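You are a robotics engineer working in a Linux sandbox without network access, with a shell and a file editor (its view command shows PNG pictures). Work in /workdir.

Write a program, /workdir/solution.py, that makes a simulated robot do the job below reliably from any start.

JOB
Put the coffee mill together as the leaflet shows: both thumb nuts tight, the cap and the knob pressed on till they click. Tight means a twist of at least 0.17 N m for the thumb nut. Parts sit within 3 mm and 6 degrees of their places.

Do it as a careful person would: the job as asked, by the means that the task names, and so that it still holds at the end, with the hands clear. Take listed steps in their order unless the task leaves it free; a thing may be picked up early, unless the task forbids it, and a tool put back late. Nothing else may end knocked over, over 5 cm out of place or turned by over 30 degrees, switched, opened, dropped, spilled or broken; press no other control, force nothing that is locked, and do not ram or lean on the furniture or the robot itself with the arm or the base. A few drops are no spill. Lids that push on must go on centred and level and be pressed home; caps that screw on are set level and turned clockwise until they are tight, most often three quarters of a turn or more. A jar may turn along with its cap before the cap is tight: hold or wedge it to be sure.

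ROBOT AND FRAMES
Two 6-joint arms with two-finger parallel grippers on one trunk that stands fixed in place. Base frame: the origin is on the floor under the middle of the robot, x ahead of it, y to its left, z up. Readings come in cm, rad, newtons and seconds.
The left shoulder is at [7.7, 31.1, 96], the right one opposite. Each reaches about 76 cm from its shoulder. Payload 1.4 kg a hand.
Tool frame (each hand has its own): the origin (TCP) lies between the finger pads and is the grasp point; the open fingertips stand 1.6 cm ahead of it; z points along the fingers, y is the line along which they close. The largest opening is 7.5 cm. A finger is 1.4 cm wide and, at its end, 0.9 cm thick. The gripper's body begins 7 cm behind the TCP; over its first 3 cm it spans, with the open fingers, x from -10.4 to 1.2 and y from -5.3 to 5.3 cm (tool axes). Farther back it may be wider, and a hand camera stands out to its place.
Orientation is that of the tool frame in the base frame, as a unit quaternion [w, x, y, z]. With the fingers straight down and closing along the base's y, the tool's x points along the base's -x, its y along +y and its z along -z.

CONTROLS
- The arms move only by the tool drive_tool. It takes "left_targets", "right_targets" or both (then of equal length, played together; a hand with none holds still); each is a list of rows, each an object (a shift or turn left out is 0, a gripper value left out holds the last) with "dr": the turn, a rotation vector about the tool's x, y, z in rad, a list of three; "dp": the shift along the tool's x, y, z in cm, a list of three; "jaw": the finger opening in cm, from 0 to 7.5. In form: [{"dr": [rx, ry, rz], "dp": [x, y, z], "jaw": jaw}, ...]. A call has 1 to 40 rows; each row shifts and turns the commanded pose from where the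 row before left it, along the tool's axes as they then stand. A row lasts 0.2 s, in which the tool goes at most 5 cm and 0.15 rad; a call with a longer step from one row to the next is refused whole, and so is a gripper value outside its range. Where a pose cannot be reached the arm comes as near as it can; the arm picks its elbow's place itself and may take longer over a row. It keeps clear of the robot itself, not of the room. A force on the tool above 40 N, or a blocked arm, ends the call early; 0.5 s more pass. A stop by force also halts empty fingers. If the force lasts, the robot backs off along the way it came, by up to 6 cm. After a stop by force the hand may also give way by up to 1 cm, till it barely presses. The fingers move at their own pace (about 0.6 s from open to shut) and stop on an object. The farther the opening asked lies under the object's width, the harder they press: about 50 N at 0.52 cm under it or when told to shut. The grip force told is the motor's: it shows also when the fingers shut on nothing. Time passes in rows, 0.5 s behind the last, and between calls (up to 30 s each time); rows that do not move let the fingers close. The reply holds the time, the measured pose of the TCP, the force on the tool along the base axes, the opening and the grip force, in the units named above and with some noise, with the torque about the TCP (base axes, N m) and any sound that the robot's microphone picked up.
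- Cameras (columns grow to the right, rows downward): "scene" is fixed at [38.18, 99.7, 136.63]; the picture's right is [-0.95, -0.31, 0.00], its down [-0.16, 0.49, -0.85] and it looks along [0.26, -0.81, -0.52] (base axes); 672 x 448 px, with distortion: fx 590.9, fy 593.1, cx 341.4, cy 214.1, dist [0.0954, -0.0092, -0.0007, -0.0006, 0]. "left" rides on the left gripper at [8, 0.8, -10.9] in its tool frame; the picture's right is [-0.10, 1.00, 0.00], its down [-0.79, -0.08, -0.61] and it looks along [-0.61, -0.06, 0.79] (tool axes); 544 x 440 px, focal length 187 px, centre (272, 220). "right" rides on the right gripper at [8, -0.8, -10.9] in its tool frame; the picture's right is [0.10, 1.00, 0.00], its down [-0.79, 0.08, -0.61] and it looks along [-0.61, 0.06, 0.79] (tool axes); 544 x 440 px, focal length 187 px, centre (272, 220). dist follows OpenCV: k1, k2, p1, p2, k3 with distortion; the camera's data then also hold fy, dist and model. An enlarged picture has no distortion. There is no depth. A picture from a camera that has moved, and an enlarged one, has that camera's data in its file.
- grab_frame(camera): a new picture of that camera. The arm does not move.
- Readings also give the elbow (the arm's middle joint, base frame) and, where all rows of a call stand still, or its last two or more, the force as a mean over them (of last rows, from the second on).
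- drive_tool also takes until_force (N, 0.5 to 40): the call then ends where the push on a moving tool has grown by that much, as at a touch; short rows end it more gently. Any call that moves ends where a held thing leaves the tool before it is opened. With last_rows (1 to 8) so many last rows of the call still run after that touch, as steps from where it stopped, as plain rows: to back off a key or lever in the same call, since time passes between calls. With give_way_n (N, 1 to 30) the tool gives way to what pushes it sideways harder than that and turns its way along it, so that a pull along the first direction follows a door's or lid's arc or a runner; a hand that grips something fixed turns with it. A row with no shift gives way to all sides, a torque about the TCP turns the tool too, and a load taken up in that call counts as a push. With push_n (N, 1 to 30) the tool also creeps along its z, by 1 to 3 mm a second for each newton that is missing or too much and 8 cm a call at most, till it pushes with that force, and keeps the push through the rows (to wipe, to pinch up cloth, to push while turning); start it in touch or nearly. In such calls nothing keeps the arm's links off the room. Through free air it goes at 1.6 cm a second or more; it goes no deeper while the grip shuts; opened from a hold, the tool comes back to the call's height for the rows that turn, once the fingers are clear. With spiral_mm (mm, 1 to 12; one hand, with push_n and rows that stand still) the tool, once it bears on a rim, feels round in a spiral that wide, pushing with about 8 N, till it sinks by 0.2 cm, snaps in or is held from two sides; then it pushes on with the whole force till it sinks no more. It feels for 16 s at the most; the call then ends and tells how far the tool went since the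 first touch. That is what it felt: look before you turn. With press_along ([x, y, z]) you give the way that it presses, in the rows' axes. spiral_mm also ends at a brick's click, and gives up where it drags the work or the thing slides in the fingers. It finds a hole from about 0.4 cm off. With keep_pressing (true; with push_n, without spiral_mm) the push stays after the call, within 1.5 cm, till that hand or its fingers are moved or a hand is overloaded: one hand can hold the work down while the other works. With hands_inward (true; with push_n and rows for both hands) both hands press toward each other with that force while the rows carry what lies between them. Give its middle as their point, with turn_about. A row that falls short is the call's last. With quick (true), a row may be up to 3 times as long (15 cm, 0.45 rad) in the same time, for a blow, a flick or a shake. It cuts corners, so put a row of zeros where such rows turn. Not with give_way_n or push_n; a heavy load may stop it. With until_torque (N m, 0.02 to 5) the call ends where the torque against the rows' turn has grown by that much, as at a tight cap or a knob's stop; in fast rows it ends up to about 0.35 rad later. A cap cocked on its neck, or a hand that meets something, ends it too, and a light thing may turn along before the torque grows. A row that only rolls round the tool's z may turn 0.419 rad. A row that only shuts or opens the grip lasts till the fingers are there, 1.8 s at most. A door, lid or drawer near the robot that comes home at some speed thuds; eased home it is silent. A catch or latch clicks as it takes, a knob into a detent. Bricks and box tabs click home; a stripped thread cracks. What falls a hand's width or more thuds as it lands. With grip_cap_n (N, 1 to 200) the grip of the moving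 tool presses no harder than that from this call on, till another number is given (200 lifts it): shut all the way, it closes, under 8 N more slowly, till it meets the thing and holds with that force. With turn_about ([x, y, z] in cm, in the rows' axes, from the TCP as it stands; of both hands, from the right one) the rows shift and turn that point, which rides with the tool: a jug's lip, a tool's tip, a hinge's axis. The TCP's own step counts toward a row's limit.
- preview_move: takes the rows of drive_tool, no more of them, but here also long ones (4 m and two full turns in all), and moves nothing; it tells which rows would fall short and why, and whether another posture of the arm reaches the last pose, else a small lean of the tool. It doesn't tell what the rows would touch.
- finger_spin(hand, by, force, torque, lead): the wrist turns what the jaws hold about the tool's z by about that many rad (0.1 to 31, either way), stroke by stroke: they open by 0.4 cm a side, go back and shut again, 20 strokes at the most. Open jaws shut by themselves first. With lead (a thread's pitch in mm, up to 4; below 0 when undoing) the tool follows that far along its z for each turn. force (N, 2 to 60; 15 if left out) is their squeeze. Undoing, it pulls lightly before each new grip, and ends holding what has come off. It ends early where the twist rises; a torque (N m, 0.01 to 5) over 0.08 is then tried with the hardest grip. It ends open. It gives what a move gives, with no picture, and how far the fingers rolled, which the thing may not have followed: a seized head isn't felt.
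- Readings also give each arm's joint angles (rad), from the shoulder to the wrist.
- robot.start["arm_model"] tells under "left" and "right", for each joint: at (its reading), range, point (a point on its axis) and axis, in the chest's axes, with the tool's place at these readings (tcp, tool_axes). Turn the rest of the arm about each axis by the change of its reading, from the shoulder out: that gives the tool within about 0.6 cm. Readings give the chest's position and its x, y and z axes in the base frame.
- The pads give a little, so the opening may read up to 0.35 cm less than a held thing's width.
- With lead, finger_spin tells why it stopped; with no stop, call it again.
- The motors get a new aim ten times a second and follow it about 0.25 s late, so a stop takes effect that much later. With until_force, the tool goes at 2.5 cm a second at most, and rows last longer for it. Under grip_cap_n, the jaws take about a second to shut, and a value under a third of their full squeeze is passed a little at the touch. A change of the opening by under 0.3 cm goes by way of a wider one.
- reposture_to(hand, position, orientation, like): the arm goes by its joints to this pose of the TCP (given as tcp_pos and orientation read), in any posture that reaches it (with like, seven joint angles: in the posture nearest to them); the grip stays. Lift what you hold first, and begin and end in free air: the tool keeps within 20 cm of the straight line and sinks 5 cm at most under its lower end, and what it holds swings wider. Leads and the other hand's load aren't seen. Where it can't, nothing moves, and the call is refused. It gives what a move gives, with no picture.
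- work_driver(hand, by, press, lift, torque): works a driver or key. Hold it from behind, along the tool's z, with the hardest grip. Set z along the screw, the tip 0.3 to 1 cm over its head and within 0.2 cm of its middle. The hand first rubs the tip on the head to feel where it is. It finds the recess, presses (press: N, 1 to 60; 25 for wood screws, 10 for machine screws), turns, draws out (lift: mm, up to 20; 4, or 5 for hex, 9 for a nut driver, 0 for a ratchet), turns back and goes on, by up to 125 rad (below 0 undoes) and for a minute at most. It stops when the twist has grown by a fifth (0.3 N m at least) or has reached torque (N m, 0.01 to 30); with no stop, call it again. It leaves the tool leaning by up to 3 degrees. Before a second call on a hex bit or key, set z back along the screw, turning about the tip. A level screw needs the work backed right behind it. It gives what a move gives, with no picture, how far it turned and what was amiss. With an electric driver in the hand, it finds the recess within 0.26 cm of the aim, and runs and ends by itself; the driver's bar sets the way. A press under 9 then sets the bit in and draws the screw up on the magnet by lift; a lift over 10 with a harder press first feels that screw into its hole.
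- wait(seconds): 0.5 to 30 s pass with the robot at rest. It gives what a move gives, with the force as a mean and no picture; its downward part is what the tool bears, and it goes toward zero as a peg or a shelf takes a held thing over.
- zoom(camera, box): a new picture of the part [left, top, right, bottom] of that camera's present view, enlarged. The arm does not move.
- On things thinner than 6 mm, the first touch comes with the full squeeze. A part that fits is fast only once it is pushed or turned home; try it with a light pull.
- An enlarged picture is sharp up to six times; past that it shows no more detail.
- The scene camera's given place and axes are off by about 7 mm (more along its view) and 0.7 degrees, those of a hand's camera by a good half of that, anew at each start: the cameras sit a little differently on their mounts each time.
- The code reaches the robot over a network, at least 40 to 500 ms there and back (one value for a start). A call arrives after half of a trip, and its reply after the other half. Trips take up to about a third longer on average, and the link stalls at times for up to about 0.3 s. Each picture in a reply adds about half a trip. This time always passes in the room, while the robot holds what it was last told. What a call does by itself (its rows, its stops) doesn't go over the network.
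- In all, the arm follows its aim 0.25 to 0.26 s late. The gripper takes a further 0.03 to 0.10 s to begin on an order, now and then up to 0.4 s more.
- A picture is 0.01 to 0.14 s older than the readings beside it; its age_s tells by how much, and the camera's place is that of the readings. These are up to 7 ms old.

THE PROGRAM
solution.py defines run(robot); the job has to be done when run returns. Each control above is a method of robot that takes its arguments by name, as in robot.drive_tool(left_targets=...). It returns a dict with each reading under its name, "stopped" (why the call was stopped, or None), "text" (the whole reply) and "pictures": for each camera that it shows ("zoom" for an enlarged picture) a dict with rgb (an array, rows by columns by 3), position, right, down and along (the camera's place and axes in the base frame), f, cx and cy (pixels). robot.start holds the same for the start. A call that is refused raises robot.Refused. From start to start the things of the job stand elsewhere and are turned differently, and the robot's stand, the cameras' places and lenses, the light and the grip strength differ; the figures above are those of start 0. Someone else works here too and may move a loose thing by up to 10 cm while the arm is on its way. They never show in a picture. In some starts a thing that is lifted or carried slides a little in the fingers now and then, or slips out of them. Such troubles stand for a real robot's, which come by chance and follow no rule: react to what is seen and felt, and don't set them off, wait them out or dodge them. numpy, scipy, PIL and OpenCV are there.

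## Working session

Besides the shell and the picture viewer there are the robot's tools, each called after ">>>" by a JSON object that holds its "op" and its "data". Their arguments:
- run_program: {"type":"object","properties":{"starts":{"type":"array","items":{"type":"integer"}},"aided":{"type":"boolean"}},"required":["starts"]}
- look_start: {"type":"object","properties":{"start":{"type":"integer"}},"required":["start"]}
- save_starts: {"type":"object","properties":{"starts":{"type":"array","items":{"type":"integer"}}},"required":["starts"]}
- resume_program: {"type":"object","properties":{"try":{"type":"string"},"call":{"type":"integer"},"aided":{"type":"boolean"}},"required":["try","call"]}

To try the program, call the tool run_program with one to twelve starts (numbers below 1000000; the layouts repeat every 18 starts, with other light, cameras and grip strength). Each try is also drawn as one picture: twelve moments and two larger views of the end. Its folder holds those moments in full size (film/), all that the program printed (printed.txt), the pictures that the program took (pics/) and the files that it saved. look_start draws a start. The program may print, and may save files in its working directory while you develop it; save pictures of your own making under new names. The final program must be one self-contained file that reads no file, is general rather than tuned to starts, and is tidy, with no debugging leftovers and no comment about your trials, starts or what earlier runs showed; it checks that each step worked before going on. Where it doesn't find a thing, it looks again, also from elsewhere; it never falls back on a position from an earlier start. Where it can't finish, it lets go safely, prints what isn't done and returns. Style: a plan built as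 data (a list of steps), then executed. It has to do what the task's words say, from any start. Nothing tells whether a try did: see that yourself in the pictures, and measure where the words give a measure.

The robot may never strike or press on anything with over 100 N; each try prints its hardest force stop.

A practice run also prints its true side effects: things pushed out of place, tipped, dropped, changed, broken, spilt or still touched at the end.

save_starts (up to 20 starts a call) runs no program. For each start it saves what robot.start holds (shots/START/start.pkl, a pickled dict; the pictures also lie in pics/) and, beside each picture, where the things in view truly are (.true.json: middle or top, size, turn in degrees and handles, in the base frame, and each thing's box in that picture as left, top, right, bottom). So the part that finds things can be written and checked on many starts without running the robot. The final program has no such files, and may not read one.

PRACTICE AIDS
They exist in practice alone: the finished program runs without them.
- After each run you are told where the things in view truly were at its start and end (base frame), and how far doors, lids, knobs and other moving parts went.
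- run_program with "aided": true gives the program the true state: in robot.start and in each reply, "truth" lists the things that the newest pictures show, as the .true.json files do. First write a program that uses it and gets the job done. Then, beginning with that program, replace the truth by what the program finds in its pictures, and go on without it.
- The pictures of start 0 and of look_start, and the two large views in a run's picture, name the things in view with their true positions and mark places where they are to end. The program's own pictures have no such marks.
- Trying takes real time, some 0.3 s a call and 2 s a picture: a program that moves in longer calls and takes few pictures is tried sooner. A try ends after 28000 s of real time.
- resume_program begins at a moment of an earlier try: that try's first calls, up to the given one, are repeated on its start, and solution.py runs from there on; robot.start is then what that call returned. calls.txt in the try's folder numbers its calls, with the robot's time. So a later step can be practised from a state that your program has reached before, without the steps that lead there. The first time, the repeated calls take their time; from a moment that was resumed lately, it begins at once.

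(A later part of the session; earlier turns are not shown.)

```bash
cd /workdir; cat src/d_arm.py
```

```text
# ---------------------------------------------------------------- the arms

JOINTS = [0, 1, 3, 4, 5, 6]
TRAIL = np.array([0.28, 0.8, 0.55, 0.55, 0.3, 0.35]) * DEG     # by friction, each joint stays this far behind its aim
SCATTER = np.array([0.08, 0.2, 0.2, 0.2, 0.15, 0.15]) * DEG     # and comes to rest about this far off
STIFFNESS = np.array([80.0, 80.0, 80.0, 10.0, 10.0, 10.0])      # N m per rad
ELBOW_STRAIGHT = 0.24
OPEN = 7.5


class Trouble(Exception):
    """A step did not go as planned."""


def gap_between(T, target, point=None):
    """The shift of a point riding on T and the turn, both in base axes, that bring T to the target."""
    point = T[:3, 3] if point is None else point
    return np.r_[apply(target @ inv(T), point) - point, rotvec(target[:3, :3] @ T[:3, :3].T)]


def blend(a, b, share):
    gap = share * gap_between(a, b)
    return pose(a[:3, 3] + gap[:3], rot(gap[3:]) @ a[:3, :3])


def size_of(gap, lever=20.0):
    return max(norm(gap[:3]), lever * norm(gap[3:]))


class Linkage:
    """The arm's kinematics as its motors tell them."""

    def __init__(self, model, chest):
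        self.zero = np.array(model["at"])[JOINTS]
        self.limits = np.array(model["range"])[JOINTS].T
        self.limits[0, 2] = ELBOW_STRAIGHT + 0.15
        self.pivots = np.array(model["point"])[JOINTS] + chest
        self.axes = np.array([unit(model["axis"][k]) for k in JOINTS])
        self.tool = pose(np.add(model["tcp"], chest), Rotation.from_matrix(np.transpose(model["tool_axes"])).as_matrix())

    def forward(self, q):
        """The tool's pose, and its Jacobian about the TCP in base axes."""
        T, pivots, axes = np.eye(4), [], []
        for pivot, axis, angle in zip(self.pivots, self.axes, q - self.zero):
            pivots.append(T[:3, :3] @ pivot + T[:3, 3])
            axes.append(T[:3, :3] @ axis)
            R = rot(axis * angle)
            T = T @ pose(pivot - R @ pivot, R)
        T = T @ self.tool
        return T, np.c_[np.cross(axes, T[:3, 3] - np.array(pivots)), axes].T

    def ease(self, q):
        """The least angle that a joint has left before its limit."""
        return float(min((q - self.limits[0]).min(), (self.limits[1] - q).min()))


class Calibration:
    """Learns from pictures how the tool's true pose differs from the one that the motors tell.

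    A Kalman filter over the arm's footing, its joints' offsets and play, the tool's seat, and a local rest that fades.
    """

    PIVOT = np.array([45.0, 0.0, 85.0])
    LOCAL = np.r_[[0.12] * 3, [0.17 * DEG] * 3]

    def __init__(self, linkage):
        self.linkage = linkage
        self.state = np.zeros(30)
        self.covariance = np.diag(np.r_[2, 2, 1, np.array([0.7, 1.2, 3, 0.5, 1, 1.5, 2.3, 1.5, 2.8]) * DEG,
                                        np.array([0.05, 0.15, 0.1, 0.1, 0.05, 0.05]) * DEG,
                                        [0.25] * 3, [0.4 * DEG] * 3, self.LOCAL] ** 2)

    def predict(self, q, slack=0.0):
        footing, offsets, play, seat, local = self.state.reshape(5, 6)
        T, J = self.linkage.forward(q + offsets + play * slack)
        T = shifted(turned(T @ from_twist(seat), footing[3:], self.PIVOT), footing[:3] + local[:3])
        return turned(T, local[3:], T[:3, 3]), J

    def features(self, q, slack):
        """How the tool's pose, along its own axes, depends on the state."""
        T, J = self.predict(q, slack)
        footing, back = np.eye(6), np.kron(np.eye(2), T[:3, :3].T)
        footing[:3, 3:] = np.cross(np.eye(3), T[:3, 3] - self.PIVOT).T
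        return np.hstack([back @ footing, back @ J, back @ (J * slack), np.eye(6), back])

    def doubt(self, q, slack):
        F = self.features(q, slack)
        return F @ self.covariance @ F.T + np.linalg.inv(spread(0.02, 0.04))

    def fade(self, distance):
        keep = np.r_[np.ones(24), np.full(6, math.exp(-distance / 25))]
        self.state *= keep
        self.covariance = self.covariance * np.outer(keep, keep) + np.diag((1 - keep ** 2) * np.r_[np.zeros(24), self.LOCAL] ** 2)

    def learn(self, q, slack, seen, covariance):
        doubt = self.doubt(q, slack)
        gain = self.covariance @ self.features(q, slack).T @ np.linalg.inv(doubt)
        self.covariance = self.covariance - gain @ (doubt - covariance) @ gain.T
        for _ in range(2):
            self.state += gain @ to_twist(inv(self.predict(q, slack)[0]) @ seen)


class Friction:
    """Learns how far each joint stays behind its aim: a sag by the load, plus or minus a trail by the way it last went."""

    def __init__(self):
        self.sag, self.trail = np.zeros(6), TRAIL.copy()
        self.covariance = np.array([np.diag([0.3 * trail, 0.25 * trail]) ** 2 for trail in TRAIL])

    def drift(self, amount):
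        self.covariance[:, 0, 0] += (amount * TRAIL) ** 2

    def learn(self, way, lag):
        for k in np.flatnonzero(way):
            slope = np.array([1, way[k]])
            doubt = slope @ self.covariance[k] @ slope + SCATTER[k] ** 2
            gain = self.covariance[k] @ slope / doubt
            surprise = np.clip(lag[k] - self.sag[k] - way[k] * self.trail[k], -3 * doubt ** 0.5, 3 * doubt ** 0.5)
            self.sag[k] += gain[0] * surprise
            self.trail[k] = np.clip(self.trail[k] + gain[1] * surprise, 0.4 * TRAIL[k], 2.5 * TRAIL[k])
            self.covariance[k] -= doubt * np.outer(gain, gain)


class Arm:
    """One arm with its hand and camera. All poses that it takes and tells are true ones, not those of the motors."""

    def __init__(self, robot, side):
        self.robot, self.side, self.other, self.held = robot, side, None, None
        start = robot.start
        self.linkage = Linkage(start["arm_model"][side], np.array(start["chest position"]))
        self.calibration = Calibration(self.linkage)
        self.base = self.linkage.pivots[0]
        self.tool = Body(side + " tool")
        self.fingers = Body(side + " fingers", parent=self.tool)
        self.palm = Body(side + " palm", PALM, parent=self.tool)
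        self.q = self.aim = np.array(start[side + "_joint angles"])[JOINTS]
        self.friction, self.jaw, self.shortfall = Friction(), None, np.zeros(6)
        self.take(start)
        self.aim = self.q.copy()
        view = start["pictures"][side]
        axes = Rotation.from_matrix(np.c_[view["right"], view["down"], view["along"]]).as_matrix()
        self.camera = Body(side + " camera", None, inv(self.linkage.forward(self.q)[0]) @ pose(view["position"], axes), self.tool)
        self.lens = Picture(view, self.camera)

    def take(self, reply):
        q = np.array(reply[self.side + "_joint angles"])[JOINTS]
        T, J = self.linkage.forward(q)
        q = q + J[:3].T @ np.linalg.solve(J[:3] @ J[:3].T + 200 * np.eye(3), reply[self.side + "_tcp_pos"] - T[:3, 3])
        distance = size_of(J @ (q - self.q))
        self.calibration.fade(distance)
        self.friction.drift(0.05 * math.sqrt(distance))
        self.q = q
        self.force = np.array(reply[self.side + "_wrist_force"])
        self.torque = np.array(reply[self.side + "_ft_torque"])
        jaw = float(np.clip(reply[self.side + "_grip_width"], 0, OPEN))
        if self.jaw is None or abs(jaw - self.jaw) > 0.06:
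            self.jaw, self.fingers.shape = jaw, hand_shape(jaw)
        self.tool.T = self.calibration.predict(q, self.slack)[0]

    @property
    def T(self):
        return self.tool.T

    @property
    def lag(self):
        return self.aim - self.q - self.friction.sag

    @property
    def slack(self):
        return np.clip(self.lag / self.friction.trail, -1, 1)

    @property
    def strained(self):
        """Whether some joint is farther behind its aim than friction explains."""
        return bool((np.abs(self.lag) > self.friction.trail + np.array([0.5, 0.8, 0.8, 1.3, 1.0, 1.0]) * DEG).any())

    def azimuth(self, point):
        return math.atan2(point[1] - self.base[1], point[0] - self.base[0])

    def prior(self):
        return self.calibration.predict(self.q, self.slack)[0], np.linalg.inv(self.calibration.doubt(self.q, self.slack))

    def learn(self, fit):
        self.calibration.learn(self.q, self.slack, self.T, np.linalg.inv(fit.information(self.tool)))
        self.tool.T = self.calibration.predict(self.q, self.slack)[0]

    def joints_for(self, target, q=None):
        """The joint angles that put the tool at the target, or None."""
        q = np.array([-self.azimuth(target[:3, 3]), 0.6, 1.3, 0.7, 1.57, 0]) if q is None else q
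        weights, last = np.array([1, 1, 1, 20, 20, 20.0]), np.inf
        for _ in range(30):
            T, J = self.calibration.predict(q)
            gap, J = weights * gap_between(T, target), weights[:, None] * J
            if norm(gap) < 0.005:
                return q
            if norm(gap) > 0.995 * last:
                break
            last = norm(gap)
            change = np.linalg.solve(J.T @ J + 0.2 * np.eye(6), J.T @ gap)
            q = np.clip(q + change * min(1, 0.5 / np.abs(change).max()), *self.linkage.limits)
        return None

    def jacobian(self, point=None):
        J = self.calibration.predict(self.q)[1]
        if point is not None:
            J[:3] += np.cross(J[3:].T, point - self.T[:3, 3]).T
        return J

    def play(self, aims, jaw=None, rest=0, **options):
        """Gives the motors these joint aims, one a row."""
        rows, here = [], self.linkage.forward(self.aim)[0]
        for aim in aims:
            there, first = self.linkage.forward(aim)[0], here
            count = int(size_of(gap_between(here, there), 33) / 4.8) + 1
            for k in range(count):
                step = blend(first, there, (k + 1) / count)
                twist = to_twist(inv(here) @ step)
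                rows.append({"dp": twist[:3].tolist(), "dr": twist[3:].tolist()})
                here = step
            self.aim = aim
        rows += [{"dp": [0, 0, 0]} for _ in range(rest if rows else max(rest, 1))]
        if jaw is not None:
            rows[0]["jaw"] = float(np.clip(jaw, 0, OPEN))
        for first in range(0, len(rows), 40):
            reply = self.robot.drive_tool(**{self.side + "_targets": rows[first:first + 40]}, **options)
            self.take(reply)
            self.other.take(reply)
            if reply["stopped"] or "out of reach" in reply["text"]:
                self.aim = self.q.copy()
                raise Trouble(f"the {self.side} arm stopped: {reply['stopped'] or 'out of reach'}")
        return reply

    def follow(self, poses, jaw=None, free=True, push=None, **options):
        """Passes through the poses, aiming ahead of each joint by what holds it back.

        free: it should touch nothing; push: a force (N, base axes) that the fingertips are to exert on the way.
        """
        friction = self.friction
        aims, q, mark, way, lead = [], self.q, self.q, np.zeros(6), self.slack
        for target in poses:
            q = self.joints_for(target, q)
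            if q is None:
                raise Trouble(f"the {self.side} arm does not reach that far")
            moved = np.abs(q - mark) > 0.6 * SCATTER
            way, mark = np.where(moved, np.sign(q - mark), way), np.where(moved, q, mark)
            aims.append(q + friction.sag + np.where(way, way, lead) * friction.trail + self.give(q, push))
        reply = self.play(aims, jaw, **options)
        self.shortfall = q - self.q
        if free:
            friction.learn(way, self.aim - self.q)
        return reply

    def give(self, q, force):
        """How far the soft joints give way when the fingertips exert a force."""
        if force is None:
            return 0.0
        T, J = self.calibration.predict(q)
        return J.T @ np.r_[force, np.cross(T[:3, :3] @ (0, 0, 1.0), force)] / 100 / STIFFNESS

    def twist(self, point):
        """The torque (N m) about the vertical through a point that the joints' shortfall in the last move stands for."""
        return float(np.linalg.solve(self.jacobian(point).T, STIFFNESS * self.shortfall)[5])

    def relax(self):
        """Stops pushing."""
        self.play([self.q + self.friction.sag])

    def move(self, *waypoints, step=3.0, jaw=None, free=True):
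        """Straight from waypoint to waypoint, by about a step (cm) a row, easing in and out."""
        poses = []
        for a, b in zip((self.T,) + waypoints, waypoints):
            count = int(1.3 * size_of(gap_between(a, b)) / step) + 1
            shares = np.arange(1, count + 1) / count
            poses += [blend(a, b, share) for share in shares - 0.6 * np.sin(2 * math.pi * shares) / (2 * math.pi)]
        return self.follow(poses, jaw, free)

    def settle(self, target, side, ahead, turn, point, way=UP, tries=8):
        """Nudges the fewest joints till a point on the tool is at its target.

        It may stay off by side across the way and by ahead along it (cm), and by a turn (degrees).
        """
        riding, weights = apply(inv(self.T), point), np.eye(6) / (turn * DEG)
        weights[:3, :3] = np.eye(3) / side + np.outer(way, way) * (1 / ahead - 1 / side)
        for attempt in range(tries + 1):
            point = apply(self.T, riding)
            gap = weights @ gap_between(self.T, target, point)
            if max(norm(gap[:3] - way * (gap[:3] @ way)), abs(gap[:3] @ way), norm(gap[3:])) < 1:
                return True
            if attempt == tries or (attempt and self.strained):
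                return False
            J = weights @ self.jacobian(point)
            noise, options = ((J * SCATTER) ** 2).sum(0), []
            for chosen in np.array(list(itertools.product((False, True), repeat=6))[1:]):
                change = np.zeros(6)
                change[chosen] = np.linalg.solve(J[:, chosen].T @ J[:, chosen] + np.eye(chosen.sum()) * 100, J[:, chosen].T @ gap)
                options.append((norm(gap - J @ change) ** 2 + 0.5 * noise[chosen].sum() + 0.03 * chosen.sum(), change))
            self.nudge(min(options, key=lambda option: option[0])[1])

    def nudge(self, change):
        """Moves some joints by small angles and leaves the others stuck where they are."""
        way, friction = np.sign(change), self.friction
        lead = np.clip(way * self.lag, 0.85 * friction.trail, friction.trail + 3 * SCATTER)
        return self.play([np.where(way, self.q + friction.sag + change + way * lead, self.aim)])

    def open(self, width=OPEN):
        self.play([], width)

    def shut(self, force):
        self.play([], 0, grip_cap_n=force)
        return self.jaw

    def picture(self, point=None, radius=0.0):
        """The camera's whole view, or an enlargement of what lies within a radius of a point."""
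        if point is None:
            return Picture(self.robot.grab_frame(camera=self.side)["pictures"][self.side], self.camera)
        local, size = apply(inv(self.camera.world), point), self.lens.size
        half = size / 2 * np.clip(2 * self.lens.f * radius / max(local[2], 1.0) / size[1], 1 / 6, 1)
        middle = np.clip(self.lens.pixels(local), half, size - half)
        reply = self.robot.zoom(camera=self.side, box=np.r_[middle - half, middle + half].tolist())
        return Picture(reply["pictures"]["zoom"], self.camera)
```

```bash
cd /workdir; cat src/b_fit.py src/e_search.py src/f_bench.py
```

```text
# ---------------------------------------------------------------- fitting shapes to pictures

def spread(shift, turn):
    """Information matrix for standard deviations of shift (cm) and turn (degrees) along a body's own axes."""
    return np.diag(np.r_[np.broadcast_to(shift, 3), np.broadcast_to(turn, 3) * DEG] ** -2.0)


class Body:
    """A pose in its parent's frame, or in the base frame, with an optional shape."""

    def __init__(self, name, shape=None, T=None, parent=None):
        self.name, self.shape, self.parent = name, shape, parent
        self.T = np.eye(4) if T is None else T

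    def chain(self):
        return [self] + (self.parent.chain() if self.parent else [])

    @property
    def world(self):
        return self.parent.world @ self.T if self.parent else self.T

    @property
    def place(self):
        return self.world[:3, 3]

    def attach(self, parent):
        T = self.world
        self.parent, self.T = parent, inv(parent.world) @ T if parent else T


class Picture:
    """An undistorted picture taken by a camera body, with its colour gradients."""

    def __init__(self, data, camera):
        self.camera, self.rgb, self.f = camera, data["rgb"], float(data["f"])
        self.centre = np.array([data["cx"] - 0.5, data["cy"] - 0.5])
        self.size = np.array(self.rgb.shape[1::-1])
        self.smooth = cv2.GaussianBlur(self.rgb.astype(np.float32), (0, 0), 0.8)
        self.gx = cv2.Sobel(self.smooth, -1, 1, 0, scale=1 / 8)
        self.gy = cv2.Sobel(self.smooth, -1, 0, 1, scale=1 / 8)
        self.grain = float(np.quantile(np.linalg.norm(self.gx[::3, ::3], axis=2), 0.3))
        self.maps = {}

    def pixels(self, local):
        return self.centre + self.f * local[..., :2] / np.maximum(local[..., 2:], 0.5)

    def project(self, points):
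        return self.pixels(apply(inv(self.camera.world), points))

    def inside(self, uv, margin=3):
        return ((uv > margin) & (uv < self.size - 1 - margin)).all(-1)

    @staticmethod
    def read(image, uv):
        return cv2.remap(image, uv.astype(np.float32), None, cv2.INTER_LINEAR, borderMode=cv2.BORDER_REPLICATE)

    def strength(self, rise, brightness):
        ratio = np.maximum(rise, 0) / (1.2 * self.grain + 0.25 + 0.008 * brightness)
        return ratio ** 2 / (ratio ** 2 + 2)

    def crossings(self, uv, normals, width):
        """The sharp edges along short lines through the points: their offsets and strengths."""
        steps = np.arange(-width - 3, width + 4)
        line = uv[:, None] + steps[:, None] * normals[:, None]
        side = 1.5 * normals[:, None, ::-1] * [1, -1]
        gx, gy = (sum(self.read(g, line + k * side) for k in (-1, 0, 1)) / 3 for g in (self.gx, self.gy))
        nx, ny = normals.T[:, :, None, None].astype(np.float32)
        across = np.linalg.norm(gx * nx + gy * ny, axis=2)
        along = np.linalg.norm(gy * nx - gx * ny, axis=2)[:, 3:-3]
        mid, before, after = across[:, 3:-3], across[:, 2:-4], across[:, 4:-2]
        rise = mid - np.minimum(across[:, :-6], across[:, 6:]) - 1.2 * along
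        weight = self.strength(rise, self.read(self.smooth, line[:, 3:-3]).mean(2)) * ((mid >= before) & (mid > after))
        weight *= self.inside(line[:, 3:-3], 1) * (0.4 + 0.6 * mid / (mid.max(1, keepdims=True) + 1e-6))
        offset = steps[3:-3] + np.clip(0.5 * (before - after) / np.minimum(before - 2 * mid + after, -1e-6), -0.5, 0.5)
        best = np.argsort(-weight, axis=1)[:, :5]
        return np.take_along_axis(offset, best, 1), np.take_along_axis(weight, best, 1)

    def edge_maps(self, slack):
        """For eight directions, how strong an edge lies within slack pixels of each pixel."""
        if not self.maps:
            xx, xy, yy = (self.gx ** 2).sum(2), (self.gx * self.gy).sum(2), (self.gy ** 2).sum(2)
            size = np.sqrt(xx + yy)
            rise = size - cv2.morphologyEx(size, cv2.MORPH_OPEN, np.ones((7, 7), np.uint8))
            strong = self.strength(0.7 * rise, self.smooth.mean(2))
            angle = np.arctan2(2 * xy, xx - yy)
            self.maps[0] = [(255 * strong * np.clip(4 * np.cos(angle - k * math.pi / 4) - 2.6, 0, 1)).astype(np.uint8)
                            for k in range(8)]
        if slack not in self.maps:
            disc = cv2.getStructuringElement(cv2.MORPH_ELLIPSE, (2 * slack + 1,) * 2)
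            self.maps[slack] = [cv2.blur(cv2.dilate(layer, disc), (slack | 1,) * 2) for layer in self.maps[0]]
        return np.asarray(self.maps[slack])

    def near_edge(self, uv, radius):
        """Which of the pixels have a clear edge within the radius."""
        distance = cv2.distanceTransform((self.edge_maps(1).max(0) < 150).astype(np.uint8), cv2.DIST_L2, 3)
        return distance[tuple(np.clip(uv, 0, self.size - 1).astype(int).T[::-1])] < radius


class Outline:
    """Points spread evenly over those edges of a body that a picture should show."""

    def __init__(self, picture, body, others=(), count=250):
        self.picture, self.body = picture, body
        shape, eye = body.shape, picture.camera.place
        view = inv(picture.camera.world) @ body.world
        edges = shape.edges_from(inv(view)[:3, 3])
        ends = apply(view, shape.points[edges])
        uv = picture.pixels(ends)
        lengths = np.linalg.norm(uv[:, 1] - uv[:, 0], axis=1) * (ends[..., 2] > 2).all(1)
        lengths *= ((uv.max(1) > 0) & (uv.min(1) < picture.size)).all(1)
        total = np.cumsum(lengths) + 1e-9
        marks = np.arange(0.5, total[-1], max(2.5, total[-1] / (4 * count)))
        which = np.searchsorted(total, marks)
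        edges, share = edges[which], ((total[which] - marks) / lengths[which])[:, None]
        a, b = shape.points[edges[:, 0]], shape.points[edges[:, 1]]
        points = a + share * (b - a)
        keep = np.flatnonzero(picture.inside(picture.pixels(apply(view, points))))
        for other in [body] + [o for o in others if o is not body]:
            if len(keep):
                back = inv(other.world)
                keep = keep[~other.shape.hides(apply(back, eye), apply(back @ body.world, points[keep]))]
        if len(keep) > count:
            keep = keep[np.linspace(0, len(keep) - 1, count).astype(int)]
        self.edges, self.share, self.points = edges[keep], share[keep], points[keep]
        self.tangents = ((b - a) / np.linalg.norm(b - a, axis=1, keepdims=True))[keep]

    def __len__(self):
        return len(self.points)

    def project(self):
        view = inv(self.picture.camera.world) @ self.body.world
        local = apply(view, self.points)
        uv = self.picture.pixels(local)
        run = self.picture.pixels(local + 0.01 * self.tangents @ view[:3, :3].T) - uv
        return local, uv, run[:, ::-1] * [1, -1] / (np.linalg.norm(run, axis=1, keepdims=True) + 1e-12)

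    def search(self, width):
        local, self.uv, self.normals = self.project()
        self.scale = self.picture.f / max(float(np.median(local[:, 2])), 2.0)
        self.width = int(np.clip(width * self.scale, 3, 40))
        self.offsets, self.weights = self.picture.crossings(self.uv, self.normals, self.width)

    def misfit(self, sigma):
        """Per point, the softly chosen distance to an edge in pixels and the trust in it."""
        self.local, uv, _ = self.project()
        gaps = self.offsets - ((uv - self.uv) * self.normals).sum(1, keepdims=True)
        likely = self.weights * np.exp(-0.5 * (gaps / sigma) ** 2)
        total = likely.sum(1)
        return (likely * gaps).sum(1) / (total + 1e-9), total / (total + 0.15)

    def pull(self):
        """How each point's pixel distance changes with its position in the base frame."""
        depth = np.maximum(self.local[:, 2:], 0.5)
        back = -(self.normals * self.local[:, :2]).sum(1, keepdims=True) / depth
        return self.picture.f / depth * np.c_[self.normals, back] @ self.picture.camera.world[:3, :3].T

    def jacobian(self, free):
        pull, points = self.pull(), apply(self.body.world, self.points)
        J = np.zeros((len(self), 6 * len(free)))
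        for k, body in enumerate(free):
            sign = (body in self.body.chain()) - (body in self.picture.camera.chain())
            if sign:
                T = body.world
                J[:, 6 * k:6 * k + 6] = sign * np.c_[pull @ T[:3, :3], np.cross(points - T[:3, 3], pull) @ T[:3, :3]]
        return J

    def scores(self, shifts, slack):
        """Edge support for the body under each shift (base frame), with slack in cm."""
        local, _, normals = self.project()
        picture = self.picture
        maps = picture.edge_maps(int(np.clip(round(slack * picture.f / np.median(local[:, 2])), 1, 12)))
        layer = np.round(np.arctan2(normals[:, 1], normals[:, 0]) * 8 / math.pi).astype(int) % 8
        moves = (shifts @ picture.camera.world[:3, :3]).astype(np.float32)
        uv = picture.pixels(local.astype(np.float32) + moves[:, None])
        u, v = np.clip(uv + 0.5, 0, picture.size - 1).astype(int).transpose(2, 0, 1)
        return (maps[layer, v, u] * picture.inside(uv, 1)).mean(1) / 255


class Fit:
    """Moves the free bodies until the edges of the seen ones match the pictures.

    views: (picture, body) pairs; priors: body -> (expected pose, information matrix);
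    width: how far the edges may be off at first, in cm.
    """

    def __init__(self, views, priors, others=(), width=0.3):
        self.free = list(priors)
        self.covariance = np.linalg.inv(self.prior(priors)[0])
        for band in [w for w in (width, width / 3) if w > 0.1] + [0.06]:
            self.outlines = [o for o in (Outline(picture, body, others) for picture, body in views) if len(o) > 5]
            for outline in self.outlines:
                outline.search(band)
            for share in (0.5, 0.5, 0.35, 0.25, 0.18, 0.12):
                self.step(priors, share)
        self.support = {}
        for outline in self.outlines:
            trust = outline.misfit(self.noise(outline) + 0.3)[1]
            self.support.setdefault(outline.body, []).append(trust)

    @staticmethod
    def noise(outline):
        return math.hypot(0.5, 0.012 * outline.scale)

    def prior(self, priors):
        H, g = np.zeros((6 * len(self.free),) * 2), np.zeros(6 * len(self.free))
        for k, body in enumerate(self.free):
            expected, information = priors[body]
            part = slice(6 * k, 6 * k + 6)
            H[part, part], g[part] = information, information @ to_twist(inv(body.T) @ expected)
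        return H, g

    def step(self, priors, share):
        H, g = self.prior(priors)
        for outline in self.outlines:
            sigma = max(share * outline.width, self.noise(outline))
            gaps, trust = outline.misfit(sigma)
            J = outline.jacobian(self.free)
            weights = trust / sigma ** 2 * min(0.5, 40 / len(outline))
            H += J.T @ (J * weights[:, None])
            g += J.T @ (gaps * weights)
        self.covariance = np.linalg.inv(H)
        for body, change in zip(self.free, (self.covariance @ g).reshape(-1, 6)):
            body.T = body.T @ from_twist(change)

    def match(self, *bodies):
        """The share of the bodies' visible edges that were found, from 0 to about 0.85."""
        trust = np.concatenate([[]] + [trust for body in bodies for trust in self.support.get(body, [])])
        return float(trust.mean()) if len(trust) > 15 else 0.0

    def information(self, body):
        k = 6 * self.free.index(body)
        return np.linalg.inv(self.covariance[k:k + 6, k:k + 6])


# ---------------------------------------------------------------- finding things in a picture

def level_grid(middle, radius, step):
    a = np.arange(-radius, radius + 1e-6, step)
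    return np.stack(np.meshgrid(a, a, [0.0]), -1).reshape(-1, 3) + middle


def standing(shift, turn):
    """What is known of a thing that stands level on a known surface."""
    return spread([shift, shift, 0.04], [0.1, 0.1, turn])


def hues(colours):
    return np.log((colours[..., [0, 2]] + 4) / (colours[..., 1:2] + 4))


def search(picture, shape, spots, turns, slack, others=(), keep=6):
    """The poses, among all spots and turns, at which the shape's edges find most support; the best first."""
    probe, found = Body("probe", shape), []
    cells = np.unique(np.floor((spots - spots.min(0)) / 14), axis=0, return_inverse=True)[1].ravel() if len(spots) else []
    for cell in set(cells):
        group = spots[cells == cell]
        middle = group[np.argmin(np.linalg.norm(group - group.mean(0), axis=1))]
        for turn in turns:
            probe.T = pose(middle - turn @ shape.middle * [1, 1, 0], turn)
            outline = Outline(picture, probe, others, 70)
            if len(outline) > 12:
                scores = outline.scores(group - middle, slack)
                for _ in range(3):
                    best = np.argmax(scores)
                    found.append((scores[best], shifted(probe.T, group[best] - middle)))
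                    scores[np.linalg.norm(group - group[best], axis=1) < 3 * slack] = 0
    chosen = []
    for _, T in sorted(found, key=lambda entry: -entry[0]):
        if len(chosen) < keep and all(size_of(gap_between(T, other), shape.reach) > 4 * slack for other in chosen):
            chosen.append(T)
    return chosen


def yaws(middle, span, step):
    """Turns about the vertical, in degrees."""
    return [rot(UP * angle * DEG) for angle in np.arange(middle - span / 2, middle + span / 2, step)]


def colour_gap(picture, part, others):
    """How far the colour seen on a part is from that of its kind."""
    points = apply(part.world, part.kind.skin)
    for other in [part] + [o for o in others if o is not part]:
        back = inv(other.world)
        points = points[~other.shape.hides(apply(back, picture.camera.place), apply(back, points))]
    uv = picture.project(points)
    uv = uv[picture.inside(uv)]
    if len(uv) < 5:
        return math.inf
    return part.kind.colour_gap(np.median(hues(picture.read(picture.smooth, uv[None])[0]), axis=0))


# ---------------------------------------------------------------- what is known about the work bench

GOOD_MATCH, FAIR_MATCH = 0.68, 0.55
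COLOUR_TOLERANCE = 0.45


class Part(Body):
    def __init__(self, kind, T):
        super().__init__(kind.name, kind.shape, T)
        self.kind, self.fitted = kind, False


class Bench:
    """The mill, the trays and the parts, as the hand cameras have seen them."""

    def __init__(self, robot):
        self.left, self.right = self.arms = Arm(robot, "left"), Arm(robot, "right")
        self.left.other, self.right.other = self.right, self.left
        self.mill, self.trays, self.parts, self.stands = None, [], [], []

    @property
    def solids(self):
        return [self.mill] * bool(self.mill) + self.parts + self.stands

    @property
    def screens(self):
        """Everything that may hide something from a camera."""
        return self.solids + [body for arm in self.arms for body in (arm.fingers, arm.palm)]

    def on_floor(self, spots):
        """The spots moved up or down on to the tray or table beneath them."""
        spots = np.array(spots, float).reshape(-1, 3)
        spots[:, 2] = TABLE
        for tray in self.trays:
            spots[(np.abs(apply(inv(tray.world), spots)) < TRAY.high)[:, :2].all(1), 2] += TRAY_FLOOR
        return spots

    def beside_mill(self, arm):
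        return self.mill.place + (0, math.copysign(27, arm.base[1]), 0)

    def place_camera(self, arm):
        """Finds from the sight of its own fingers where a camera sits on its hand."""
        picture, nominal = arm.picture(apply(arm.T, (0, 0, -1.0)), 4.6), arm.camera.T
        shifts = np.vstack([level_grid(UP * z, 1.2, 0.15) for z in np.arange(-1.6, 1.7, 0.2)])
        scores = Outline(picture, arm.fingers, [arm.palm], 120).scores(shifts @ arm.T[:3, :3].T, 0.1)
        arm.camera.T = shifted(nominal, -shifts[np.argmax(scores)])
        fit = Fit([(picture, arm.fingers)], {arm.camera: (nominal, spread([0.4, 0.4, 0.6], 0.3))}, [arm.palm])
        if fit.match(arm.fingers) < FAIR_MATCH:
            arm.camera.T = nominal
            raise Trouble(f"the {arm.side} camera does not make out its fingers")

    def find_mill(self, arm):
        """Searches the whole view for the mill. The first sight of it fixes the frame for both arms."""
        picture, prior, screens = arm.picture(), arm.prior(), [arm.fingers, arm.palm]
        spots = level_grid((arm.base[0] + 48, 0, TABLE), 36, 0.6)
        spots = spots[picture.inside(picture.project(spots), 30) & (np.abs(spots[:, 0] - arm.base[0] - 48) < 22)]
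        probe, results = Body("mill", MILL), []
        for probe.T in search(picture, MILL, spots, yaws(-90, 110, 8), 0.7, screens, 8):
            priors = {arm.tool: prior, probe: (probe.T, spread([5, 5, 0.01], [0.01, 0.01, 10]))}
            for width in (1.6, 0.5):
                fit = Fit([(picture, probe)], priors, screens, width)
            results.append((fit.match(probe), probe.T, arm.T))
            arm.tool.T = prior[0]
        match, found, tool = max(results, key=lambda result: result[0], default=(0, None, None))
        if match < 0.62:
            raise Trouble("the mill is not to be seen")
        self.mill = self.mill or Body("mill", MILL, pose(found[:3, 3], yaw_of(found)))
        arm.tool.T = self.mill.T @ inv(found) @ tool
        arm.learn(Fit([(picture, self.mill), (arm.picture(self.mill.place + 5 * UP, 10), self.mill)], {arm.tool: prior}, screens))

    def orient(self, arm):
        """Takes a picture and learns from the mill and the trays in it where the hand truly is."""
        picture, prior = arm.picture(), arm.prior()
        marks, doubt = [self.mill] + self.trays, np.linalg.inv(prior[1])
        width = float(np.clip(2 * math.sqrt(doubt[:3, :3].trace() + 400 * doubt[3:, 3:].trace()), 0.5, 2.0))
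        rng, best = np.random.default_rng(0), None
        for attempt in range(12):
            arm.tool.T = prior[0] @ from_twist(bool(attempt) * 1.5 * rng.multivariate_normal(np.zeros(6), doubt))
            for band in [width + 0.1 * attempt] + [0.4] * (width > 0.9 or attempt > 0):
                fit = Fit([(picture, mark) for mark in marks], {arm.tool: prior}, self.screens, band)
            worst = min([fit.match(mark) for mark in marks if sum(map(len, fit.support.get(mark, []))) > 100], default=1)
            score = fit.match(*marks) - max(0.0, FAIR_MATCH - worst)
            if best is None or score > best[0]:
                best = score, fit, arm.T
            if score > GOOD_MATCH:
                break
        score, fit, arm.tool.T = best
        if score < 0.5:
            arm.tool.T = prior[0]
            raise Trouble(f"the {arm.side} camera does not make out the mill and the trays")
        arm.learn(fit)
        return picture

    def find_tray(self, arm):
        """Searches the arm's side of the mill for a tray."""
        picture = self.orient(arm)
        spots = level_grid(self.beside_mill(arm), 12, 0.5)
        spots = spots[picture.inside(picture.project(spots), 80)]
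        tray, results = Body("tray", TRAY), []
        for tray.T in search(picture, TRAY, spots, yaws(-90, 70, 2.5), 0.5, self.screens, 5):
            for width in (1.2, 0.4):
                fit = Fit([(picture, tray), (picture, self.mill)],
                          {arm.tool: arm.prior(), tray: (tray.T, spread([2, 2, 0.01], [0.01, 0.01, 5]))}, self.screens, width)
            results.append((fit.match(tray), tray.T))
            arm.tool.T = arm.prior()[0]
        match, tray.T = max(results, key=lambda result: result[0], default=(0, None))
        if match < 0.62:
            raise Trouble(f"no tray is to be seen on the {arm.side}")
        tray.T = pose((*tray.place[:2], TABLE), yaw_of(tray.T))
        self.trays.append(tray)
        return tray

    def fit_standing(self, part, pictures, width):
        """Fits a part that stands upright; tells how well its edges and its colour agree."""
        prior = part.T, standing(0.6, 10 if part.kind.period else 0.01)
        fit = Fit([(picture, part) for picture in pictures], {part: prior}, self.screens, width)
        return fit.match(part) - max(0.0, colour_gap(pictures[-1], part, self.screens) - COLOUR_TOLERANCE)

    def find_part(self, arm, kind, picture, middle, radius):
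        """Searches round a place for an upright part not yet known, and checks it in an enlarged picture."""
        shape = kind.shape
        slack = 0.3 if kind.period > 90 else 0.17
        spots = self.on_floor(level_grid(middle, radius, 1.3 * slack))
        if kind.name == "crank":
            spots = np.vstack([spots, spots + UP])
        uv = picture.project(spots + UP * shape.middle[2])
        keep = picture.inside(uv, 5)
        keep &= kind.colour_gap(hues(picture.smooth[tuple(np.clip(uv, 0, picture.size - 1).astype(int).T[::-1])])) < 1.5 * COLOUR_TOLERANCE
        keep &= picture.near_edge(uv, 0.6 * min(shape.high - shape.low) * picture.f / norm(middle - picture.camera.place))
        for body in self.solids:
            keep &= body.shape.distance(apply(inv(body.world), spots + 0.3 * UP)) > 0.5
        step = min(kind.period, 1.6 * slack / shape.reach / DEG) if kind.period else 1
        turns = yaws(0, kind.period, step) if kind.name not in ("spindle", "cone burr") and kind.period else [np.eye(3)]
        candidates = [Part(kind, T) for T in search(picture, shape, spots[keep], turns, slack, self.screens)]
        scores = [self.fit_standing(part, [picture], 2 * slack) for part in candidates]
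        for score, part in sorted(zip(scores, candidates), key=lambda entry: -entry[0])[:3]:
            if score > 0.5 and self.examine(arm, part) > FAIR_MATCH:
                self.add(part)
                return part
        return None

    def add(self, part):
        """Notes a part, and with the first sight of the spindle or the crank what it rests on."""
        self.parts.append(part)
        shape = {"spindle": SPINDLE_STAND, "crank": CRANK_RESTS}.get(part.name)
        if shape and not any(stand.shape is shape for stand in self.stands):
            self.stands.append(Body("stand", shape, part.T))

    def examine(self, arm, part, width=0.3):
        """Fits a standing part to an enlarged picture of it."""
        shape = part.shape
        picture = arm.picture(apply(part.world, shape.middle), shape.reach + 0.6)
        first, results = part.T, []
        for angle in (0, 30, -30) if part.name in ("spindle", "cone burr") else (0,):
            part.T = first @ pose(turn=angle * DEG)
            results.append((self.fit_standing(part, [picture], width), part.T))
        score, T = max(results, key=lambda result: result[0])
        part.T = min(part.kind.twins(T), key=lambda twin: abs(wrap(yaw_of(twin) - yaw_of(first))))
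        return score
```

```bash
cd /workdir; cat src/g_room.py src/h_scout.py src/i_hands.py
```

```text
# ---------------------------------------------------------------- keeping clear of things

TURNING_GAP = 0.8       # how much wider than a nut the fingers open to swing back round it


@functools.lru_cache(maxsize=None)
def hand_points(jaw):
    return np.vstack([hand_shape(jaw).skin(0.5), HAND_BULK.skin(1.3)])


def backed(tool, distance):
    return tool @ pose((0, 0, -distance))


def between(a, b, spacing):
    count = int(size_of(gap_between(a, b)) / spacing) + 1
    return [blend(a, b, (k + 1) / count) for k in range(count)]


@dataclass
class Grasp:
    """A way to take a part from one pose to another."""

    arm: Arm
    score: float
    hold: np.ndarray    # the tool in the part's frame
    source: np.ndarray  # the part's poses, of all that look the same
    goal: np.ndarray


class Planner(Bench):
    """Chooses grasps and ways for the hands."""

    def obstacles(self, *skipped):
        walls = [Body("tray", TRAY_WALLS, tray.T) for tray in self.trays] + [Body("robot", ROBOT_BODY)]
        return [body for body in self.solids + walls if body not in skipped]

    @staticmethod
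    def room(points, poses, obstacles):
        """For the table and each obstacle, and for each pose, how far the points stay from it, up to 3 cm."""
        cloud = np.stack([apply(T, points) for T in poses])
        low, high = cloud.min(1), cloud.max(1)
        room = np.full((len(obstacles) + 1, len(poses)), 3.0)
        room[-1] = np.minimum(low[:, 2] - TABLE, 3)
        for row, body in zip(room, obstacles):
            corners = apply(body.world, list(itertools.product(*zip(body.shape.low, body.shape.high))))
            near, far, back = corners.min(0) - 3, corners.max(0) + 3, inv(body.world)
            for k in np.flatnonzero((high > near).all(1) & (low < far).all(1)):
                close = cloud[k][((cloud[k] > near) & (cloud[k] < far)).all(1)]
                row[k] = body.shape.distance(apply(back, close)).min(initial=3.0)
        return room

    def comfort(self, arm, poses, jaw, obstacles):
        """How well the arm can work at all of these tool poses; -inf if it cannot."""
        aside = wrap(heading_of(poses[0]) - arm.azimuth(poses[0][:3, 3]))
        q, ease = None, 0.45
        for T in poses:
            q = arm.joints_for(T, q) if abs(aside) < 85 * DEG else None
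            if q is None:
                return -math.inf
            ease = min(ease, arm.linkage.ease(q))
        room = self.room(hand_points(round(min(jaw, OPEN), 1)), poses, obstacles).min(1)
        if room.min() < 0.1 or ease < 0.08:
            return -math.inf
        return 3 * ease - 0.4 * aside ** 2 - (np.maximum(1.2 - room, 0) ** 2).sum()

    def ways_to_hold(self, arm, part, T, lift):
        """For each way of holding a part that is at T and comes or goes by lift: the comfort and the best pose like T."""
        kind, obstacles, ways = part.kind, self.obstacles(part), {}
        for heading, tilt in itertools.product(kind.headings, kind.tilts):
            hold = kind.hold(heading, tilt)
            options = [(self.comfort(arm, [twin @ hold, shifted(twin @ hold, lift), backed(twin @ hold, 4)], kind.width + 2, obstacles),
                        twin) for twin in kind.twins(T)]
            best = max(options, key=lambda option: option[0])
            if best[0] > -math.inf:
                ways[heading, tilt] = best
        return ways

    def stroke(self, arm, part, seat, tilt):
        """The widest range of headings, from high to low, through which a hand can turn a part about the vertical."""
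        hold, obstacles, middle = part.kind.hold(0, tilt), self.obstacles(part), arm.azimuth(seat)
        best, run = [], []
        for heading in middle + np.arange(66, -67, -6) * DEG:
            tool = pose(seat, heading) @ hold
            fits = self.comfort(arm, [tool, shifted(tool, 1.5 * UP)], part.kind.width + TURNING_GAP + 0.2, obstacles) > -1.6
            run = run + [heading] if fits else []
            best = max(best, run, key=len)
        return (best[0], best[-1]) if best else (middle, middle)

    def ways_to_turn(self, arm, part, seat, lift):
        """Like ways_to_hold, for a part that is to be screwed on: a wide stroke counts as comfort."""
        ways = {}
        for tilt in part.kind.tilts:
            high, low = self.stroke(arm, part, seat, tilt)
            start = pose(seat, high - 6 * DEG)
            if high - low > 35 * DEG and arm.joints_for(shifted(start @ part.kind.hold(0, tilt), lift)) is not None:
                ways[0, tilt] = 2 * min(high - low, 100 * DEG), start
        return ways

    @staticmethod
    def best_grasp(arm, kind, sources, goals):
        grasps = [Grasp(arm, sources[way][0] + goals[way][0] - 3 * ((way[1] - 33) * DEG) ** 2, kind.hold(*way),
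                        sources[way][1], goals[way][1]) for way in sources if way in goals]
        return max(grasps, key=lambda grasp: grasp.score, default=None)

    def free_spots(self, part):
        """Places on the trays with room for the part and a hand, those that suit both arms first."""
        spots = np.vstack([apply(tray.T, level_grid(UP * TRAY_FLOOR, 15, 1.5)) for tray in self.trays])
        size = min(part.shape.reach, 4.0)
        room = np.min([body.shape.distance(apply(inv(body.world), spots)) - 3 for body in self.solids if body is not part], axis=0)
        inner = np.max([(TRAY.high - np.abs(apply(inv(tray.T), spots)))[:, :2].min(1) - 1.5 for tray in self.trays], axis=0)
        spots = spots[np.minimum(room, inner) > size]
        far = np.max([np.linalg.norm((spots - arm.base)[:, :2], axis=1) for arm in self.arms], axis=0)
        chosen = []
        for spot in spots[np.argsort(far)]:
            if all(norm(spot - other) > 3.5 for other in chosen):
                chosen.append(spot)
        return chosen

    def route(self, arm, goal, jaw):
        """Waypoints that take the hand and its load to the goal, with more room the farther they are from both ends."""
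        points, other = hand_points(round(jaw, 1)), arm.other
        if arm.held:
            points = np.vstack([points, apply(arm.held.T, arm.held.kind.skin)])
        obstacles = self.obstacles(arm.held) + [other.fingers, Body("hand", HAND_BULK, other.T)]
        ends = [(T[:3, 3], self.room(points, [T], obstacles).min()) for T in (arm.T, goal)]

        def passable(poses):
            places = np.array([T[:3, 3] for T in poses])
            wanted = np.min([room - 0.1 + 0.3 * np.linalg.norm(places - end, axis=1) for end, room in ends], axis=0)
            if (self.room(points, poses, obstacles).min(0) < np.minimum(wanted, 2.5)).any():
                return False
            q = None
            return all((q := arm.joints_for(T, q)) is not None for T in poses[::-4])

        nodes = [arm.T, goal]
        for T, rise, pull in itertools.product((arm.T, goal), (0, 4, 9, 15, 22), (0, 7, 15)):
            node = shifted(T, rise * UP + pull * unit((arm.base - T[:3, 3]) * [1, 1, 0]))
            if (rise or pull) and passable([node]):
                nodes.append(node)
        length = np.array([[size_of(gap_between(a, b)) for b in nodes] for a in nodes])
        heap, reached = [(0.0, 0.0, [0])], set()
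        while heap:
            _, cost, path = heapq.heappop(heap)
            last = path[-1]
            if last in reached or (len(path) > 1 and not passable(between(nodes[path[-2]], nodes[last], 1.5))):
                continue
            if last == 1:
                return [nodes[k] for k in path[1:]]
            reached.add(last)
            for k in set(range(len(nodes))) - reached:
                total = cost + length[last, k] + 4
                heapq.heappush(heap, (total + length[k, 1] + 4 * (k != 1), total, path + [k]))
        raise Trouble(f"the {arm.side} hand finds no free way")

    def travel(self, arm, goal, jaw=None):
        arm.move(*self.route(arm, goal, max(arm.jaw, jaw or 0)), jaw=jaw)

    @staticmethod
    def viewpoint(arm, middle, heading, distance, height, tilt):
        """The tool pose that has the camera at a level distance from a place and a height over the table."""
        eye = np.r_[middle[:2] - distance * np.array([math.cos(heading), math.sin(heading)]), TABLE + height]
        return finger_pose(arm.camera.T[:3, 3], eye, heading, tilt * DEG)

    def rest(self, arm):
        """Takes a hand out of the way, to its own side."""
        goal = tool_pose((30, 1.4 * arm.base[1], 100), 0, 20 * DEG)
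        if size_of(gap_between(arm.T, goal)) > 4:
            self.travel(arm, goal)

    def make_way(self, arm, place):
        """Rests the other hand if this one is to work on its side of the mill."""
        if (place[1] - self.mill.place[1]) * np.sign(arm.base[1]) < -9 or norm(place - arm.other.T[:3, 3]) < 16:
            self.rest(arm.other)

    def watch(self, arm):
        """Puts a hand where its camera sees the top of the mill from the side."""
        side, middle = np.sign(arm.base[1]), self.mill.place
        options = [self.viewpoint(arm, middle, arm.azimuth(middle) - side * aside * DEG, 35, 27, 40) for aside in (25, 15, 5, -5)]
        goal = next((T for T in options if self.comfort(arm, [T], OPEN, self.obstacles()) > -1), None)
        if goal is not None and size_of(gap_between(arm.T, goal)) > 4:
            self.travel(arm, goal, OPEN)
            self.orient(arm)
            arm.learn(Fit([(arm.picture(middle + 6 * UP, 10), self.mill)], {arm.tool: arm.prior()}, self.screens))


# ---------------------------------------------------------------- looking round

class Scout(Planner):
    """Takes the cameras to where they can find things."""

    def get_bearings(self):
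        """Finds the cameras on the hands, then the mill and a tray on each side of it."""
        for arm in self.arms:
            side = np.sign(arm.base[1])
            views = [tool_pose((x, side * y, 101), -side * heading * DEG, tilt * DEG)
                     for x, y, heading, tilt in ((36, 22, 15, 25), (32, 26, 30, 32), (33, 15, 0, 32), (38, 32, 45, 25))]
            self.try_views(arm, views, lambda: (self.place_camera(arm), self.find_mill(arm)))
        for arm in self.arms:
            middle = self.beside_mill(arm)
            views = [self.viewpoint(arm, middle, arm.azimuth(middle) + aside * DEG, distance, 32, 30)
                     for aside, distance in ((0, 30), (25, 32), (-25, 32), (0, 24))]
            self.try_views(arm, views, lambda: self.find_tray(arm))
            self.look_over(arm, self.trays[-1].place, 0)

    def try_views(self, arm, views, action):
        for attempt, view in enumerate(views, 1):
            try:
                self.travel(arm, view, OPEN)
                return action()
            except Trouble:
                if attempt == len(views):
                    raise

    def missing(self):
        return [kind for kind in KINDS.values() for _ in range(kind.count - sum(part.kind is kind for part in self.parts))]

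    def look_over(self, arm, middle, aside):
        """Searches the bench round a place for the parts whose places are not known."""
        view = self.viewpoint(arm, middle, arm.azimuth(middle) + aside * DEG, 28, 31, 30)
        if size_of(gap_between(arm.T, view)) > 6:
            self.travel(arm, view, OPEN)
        self.orient(arm)
        picture = arm.picture(middle + 3 * UP, 17)
        for kind in self.missing():
            self.find_part(arm, kind, picture, middle, 17)

    def find(self, kind):
        """A loose part of the kind, looked for from more and more places if none is known."""
        places = [(arm, tray.place, aside) for aside in (0, 25, -25) for arm, tray in zip(self.arms, self.trays)]
        places += [(arm, self.mill.place + (ahead, math.copysign(out, arm.base[1]), 0), 0)
                   for ahead, out in ((-10, 8), (-8, 40), (10, 12)) for arm in self.arms]
        for arm, middle, aside in places + [(None, None, None)]:
            part = next((part for part in self.parts if part.kind is kind and not part.fitted), None)
            if part:
                return part
            if arm is None:
                raise Trouble(f"the {kind.name} is nowhere to be seen")
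            try:
                self.make_way(arm, middle)
                self.look_over(arm, middle, aside)
            except Trouble:
                continue


# ---------------------------------------------------------------- handling parts

GRIP_FORCE = 40


def carrying(arm, T):
    """The tool pose that has the held part at T."""
    return T @ inv(arm.held.T)


class Handler(Scout):
    """Picks parts up, keeps track of them in the fingers and puts them down."""

    def pick(self, part, grasp, lift):
        arm, kind = grasp.arm, part.kind
        part.T = grasp.source
        jaw = min(kind.width + 2.6, OPEN)
        self.make_way(arm, part.place)
        self.travel(arm, shifted(backed(part.T @ grasp.hold, 4.5), 1.5 * UP), OPEN)
        self.orient(arm)
        if self.examine(arm, part, 0.6) < 0.5:
            self.parts.remove(part)
            raise Trouble(f"the {kind.name} is not where it was")
        target = part.T @ grasp.hold
        arm.move(shifted(backed(target, 1.5), 0.5 * UP), jaw=jaw, step=2)
        arm.move(shifted(target, 0.1 * UP), step=0.7)
        arm.settle(target, 0.2, 0.13, 1.5, apply(arm.T, FINGER_CORNER))
        width = arm.shut(GRIP_FORCE)
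        if not -0.6 < width - kind.width < 0.35:
            arm.open(jaw)
            arm.move(shifted(backed(arm.T, 4), 2 * UP))
            raise Trouble(f"the fingers did not get hold of the {kind.name}")
        part.attach(arm.tool)
        arm.held = part
        arm.friction.drift(0.6)
        middle = apply(part.T, kind.grip)
        part.T = shifted(part.T, (0, -middle[1], 0))
        arm.move(shifted(arm.T, lift), step=1.2)
        self.inspect(arm)

    @staticmethod
    def in_hand(part, slide):
        """What is known of a held part: the pads centre it and keep it parallel, but it may slide and swing between them."""
        about = part.T @ pose(part.kind.grip)
        to_tool = np.kron(np.eye(2), part.T[:3, :3])
        to_tool[:3, 3:] = np.cross(np.eye(3), about[:3, 3] - part.T[:3, 3]).T @ part.T[:3, :3]
        return part.T, to_tool.T @ spread([slide, 0.06, slide], [2, 10 * slide, 2]) @ to_tool

    def inspect(self, arm):
        """Finds from an enlarged picture how the part sits in the fingers."""
        part = arm.held
        picture = arm.picture(apply(part.world, part.shape.middle), part.shape.reach + 0.4)
        prior = self.in_hand(part, 0.25)
        fit = Fit([(picture, part)], {part: prior}, self.screens, 0.35)
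        return fit.match(part)

    def release(self, arm, gap=1.4):
        part = arm.held
        part.attach(None)
        arm.relax()
        arm.open(min(part.kind.width + gap, OPEN))
        arm.held = None
        arm.friction.drift(0.6)
        arm.move(backed(arm.T, 1.5), step=0.8)
        arm.move(shifted(backed(arm.T, 2.5), UP), jaw=OPEN)

    def put_down(self, arm, T):
        self.make_way(arm, T[:3, 3])
        self.travel(arm, carrying(arm, shifted(T, 2.5 * UP)))
        self.orient(arm)
        self.inspect(arm)
        arm.move(carrying(arm, shifted(T, 0.4 * UP)), step=1)
        arm.settle(carrying(arm, shifted(T, 0.4 * UP)), 0.5, 0.3, 1.5, arm.held.place)
        arm.move(carrying(arm, shifted(T, -0.3 * UP)), step=0.3, free=False)
        part = arm.held
        self.release(arm)
        part.T = pose(self.on_floor(part.place)[0], yaw_of(part.T))
        self.orient(arm)
        self.examine(arm, part, 0.5)

    def fetch(self, kind, ways_at_seat):
        """Gets a part into a hand that can also take it to its seat, by way of a nearer spot if need be."""
        part = self.find(kind)
        lift = UP * (3.0 if kind.name == "spindle" else 2.0)
        sources = {arm: self.ways_to_hold(arm, part, part.T, lift) for arm in self.arms}
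        goals = {arm: ways_at_seat(arm, part) for arm in self.arms}
        grasps = [grasp for arm in self.arms if (grasp := self.best_grasp(arm, kind, sources[arm], goals[arm]))]
        if not grasps:
            first, second = self.relay(part, sources, goals, lift)
            self.pick(part, first, lift)
            self.put_down(first.arm, first.goal)
            self.rest(first.arm)
            grasps = [self.best_grasp(second, kind, self.ways_to_hold(second, part, part.T, lift), goals[second])]
        grasp = max(grasps, key=lambda grasp: grasp.score)
        self.pick(part, grasp, lift)
        return grasp

    def relay(self, part, sources, goals, lift):
        """A grasp that moves the part to a spot from which an arm can take it on, and that arm."""
        kind = part.kind
        for spot in self.free_spots(part)[:8]:
            for turn in (0, 45, 90, 135) if kind.period > 90 else (0,):
                T = pose(spot, yaw_of(part.T) + turn * DEG)
                if self.room(kind.skin, [shifted(T, 0.2 * UP)], self.obstacles(part)).min() < 0.15:
                    continue
                ways = {arm: self.ways_to_hold(arm, part, T, lift) for arm in self.arms}
                for first, second in itertools.product(self.arms, repeat=2):
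                    grasp = self.best_grasp(first, kind, sources[first], ways[first])
                    if grasp and self.best_grasp(second, kind, ways[second], goals[second]):
                        return grasp, second
        raise Trouble(f"no hand can take the {kind.name} to its place")
```

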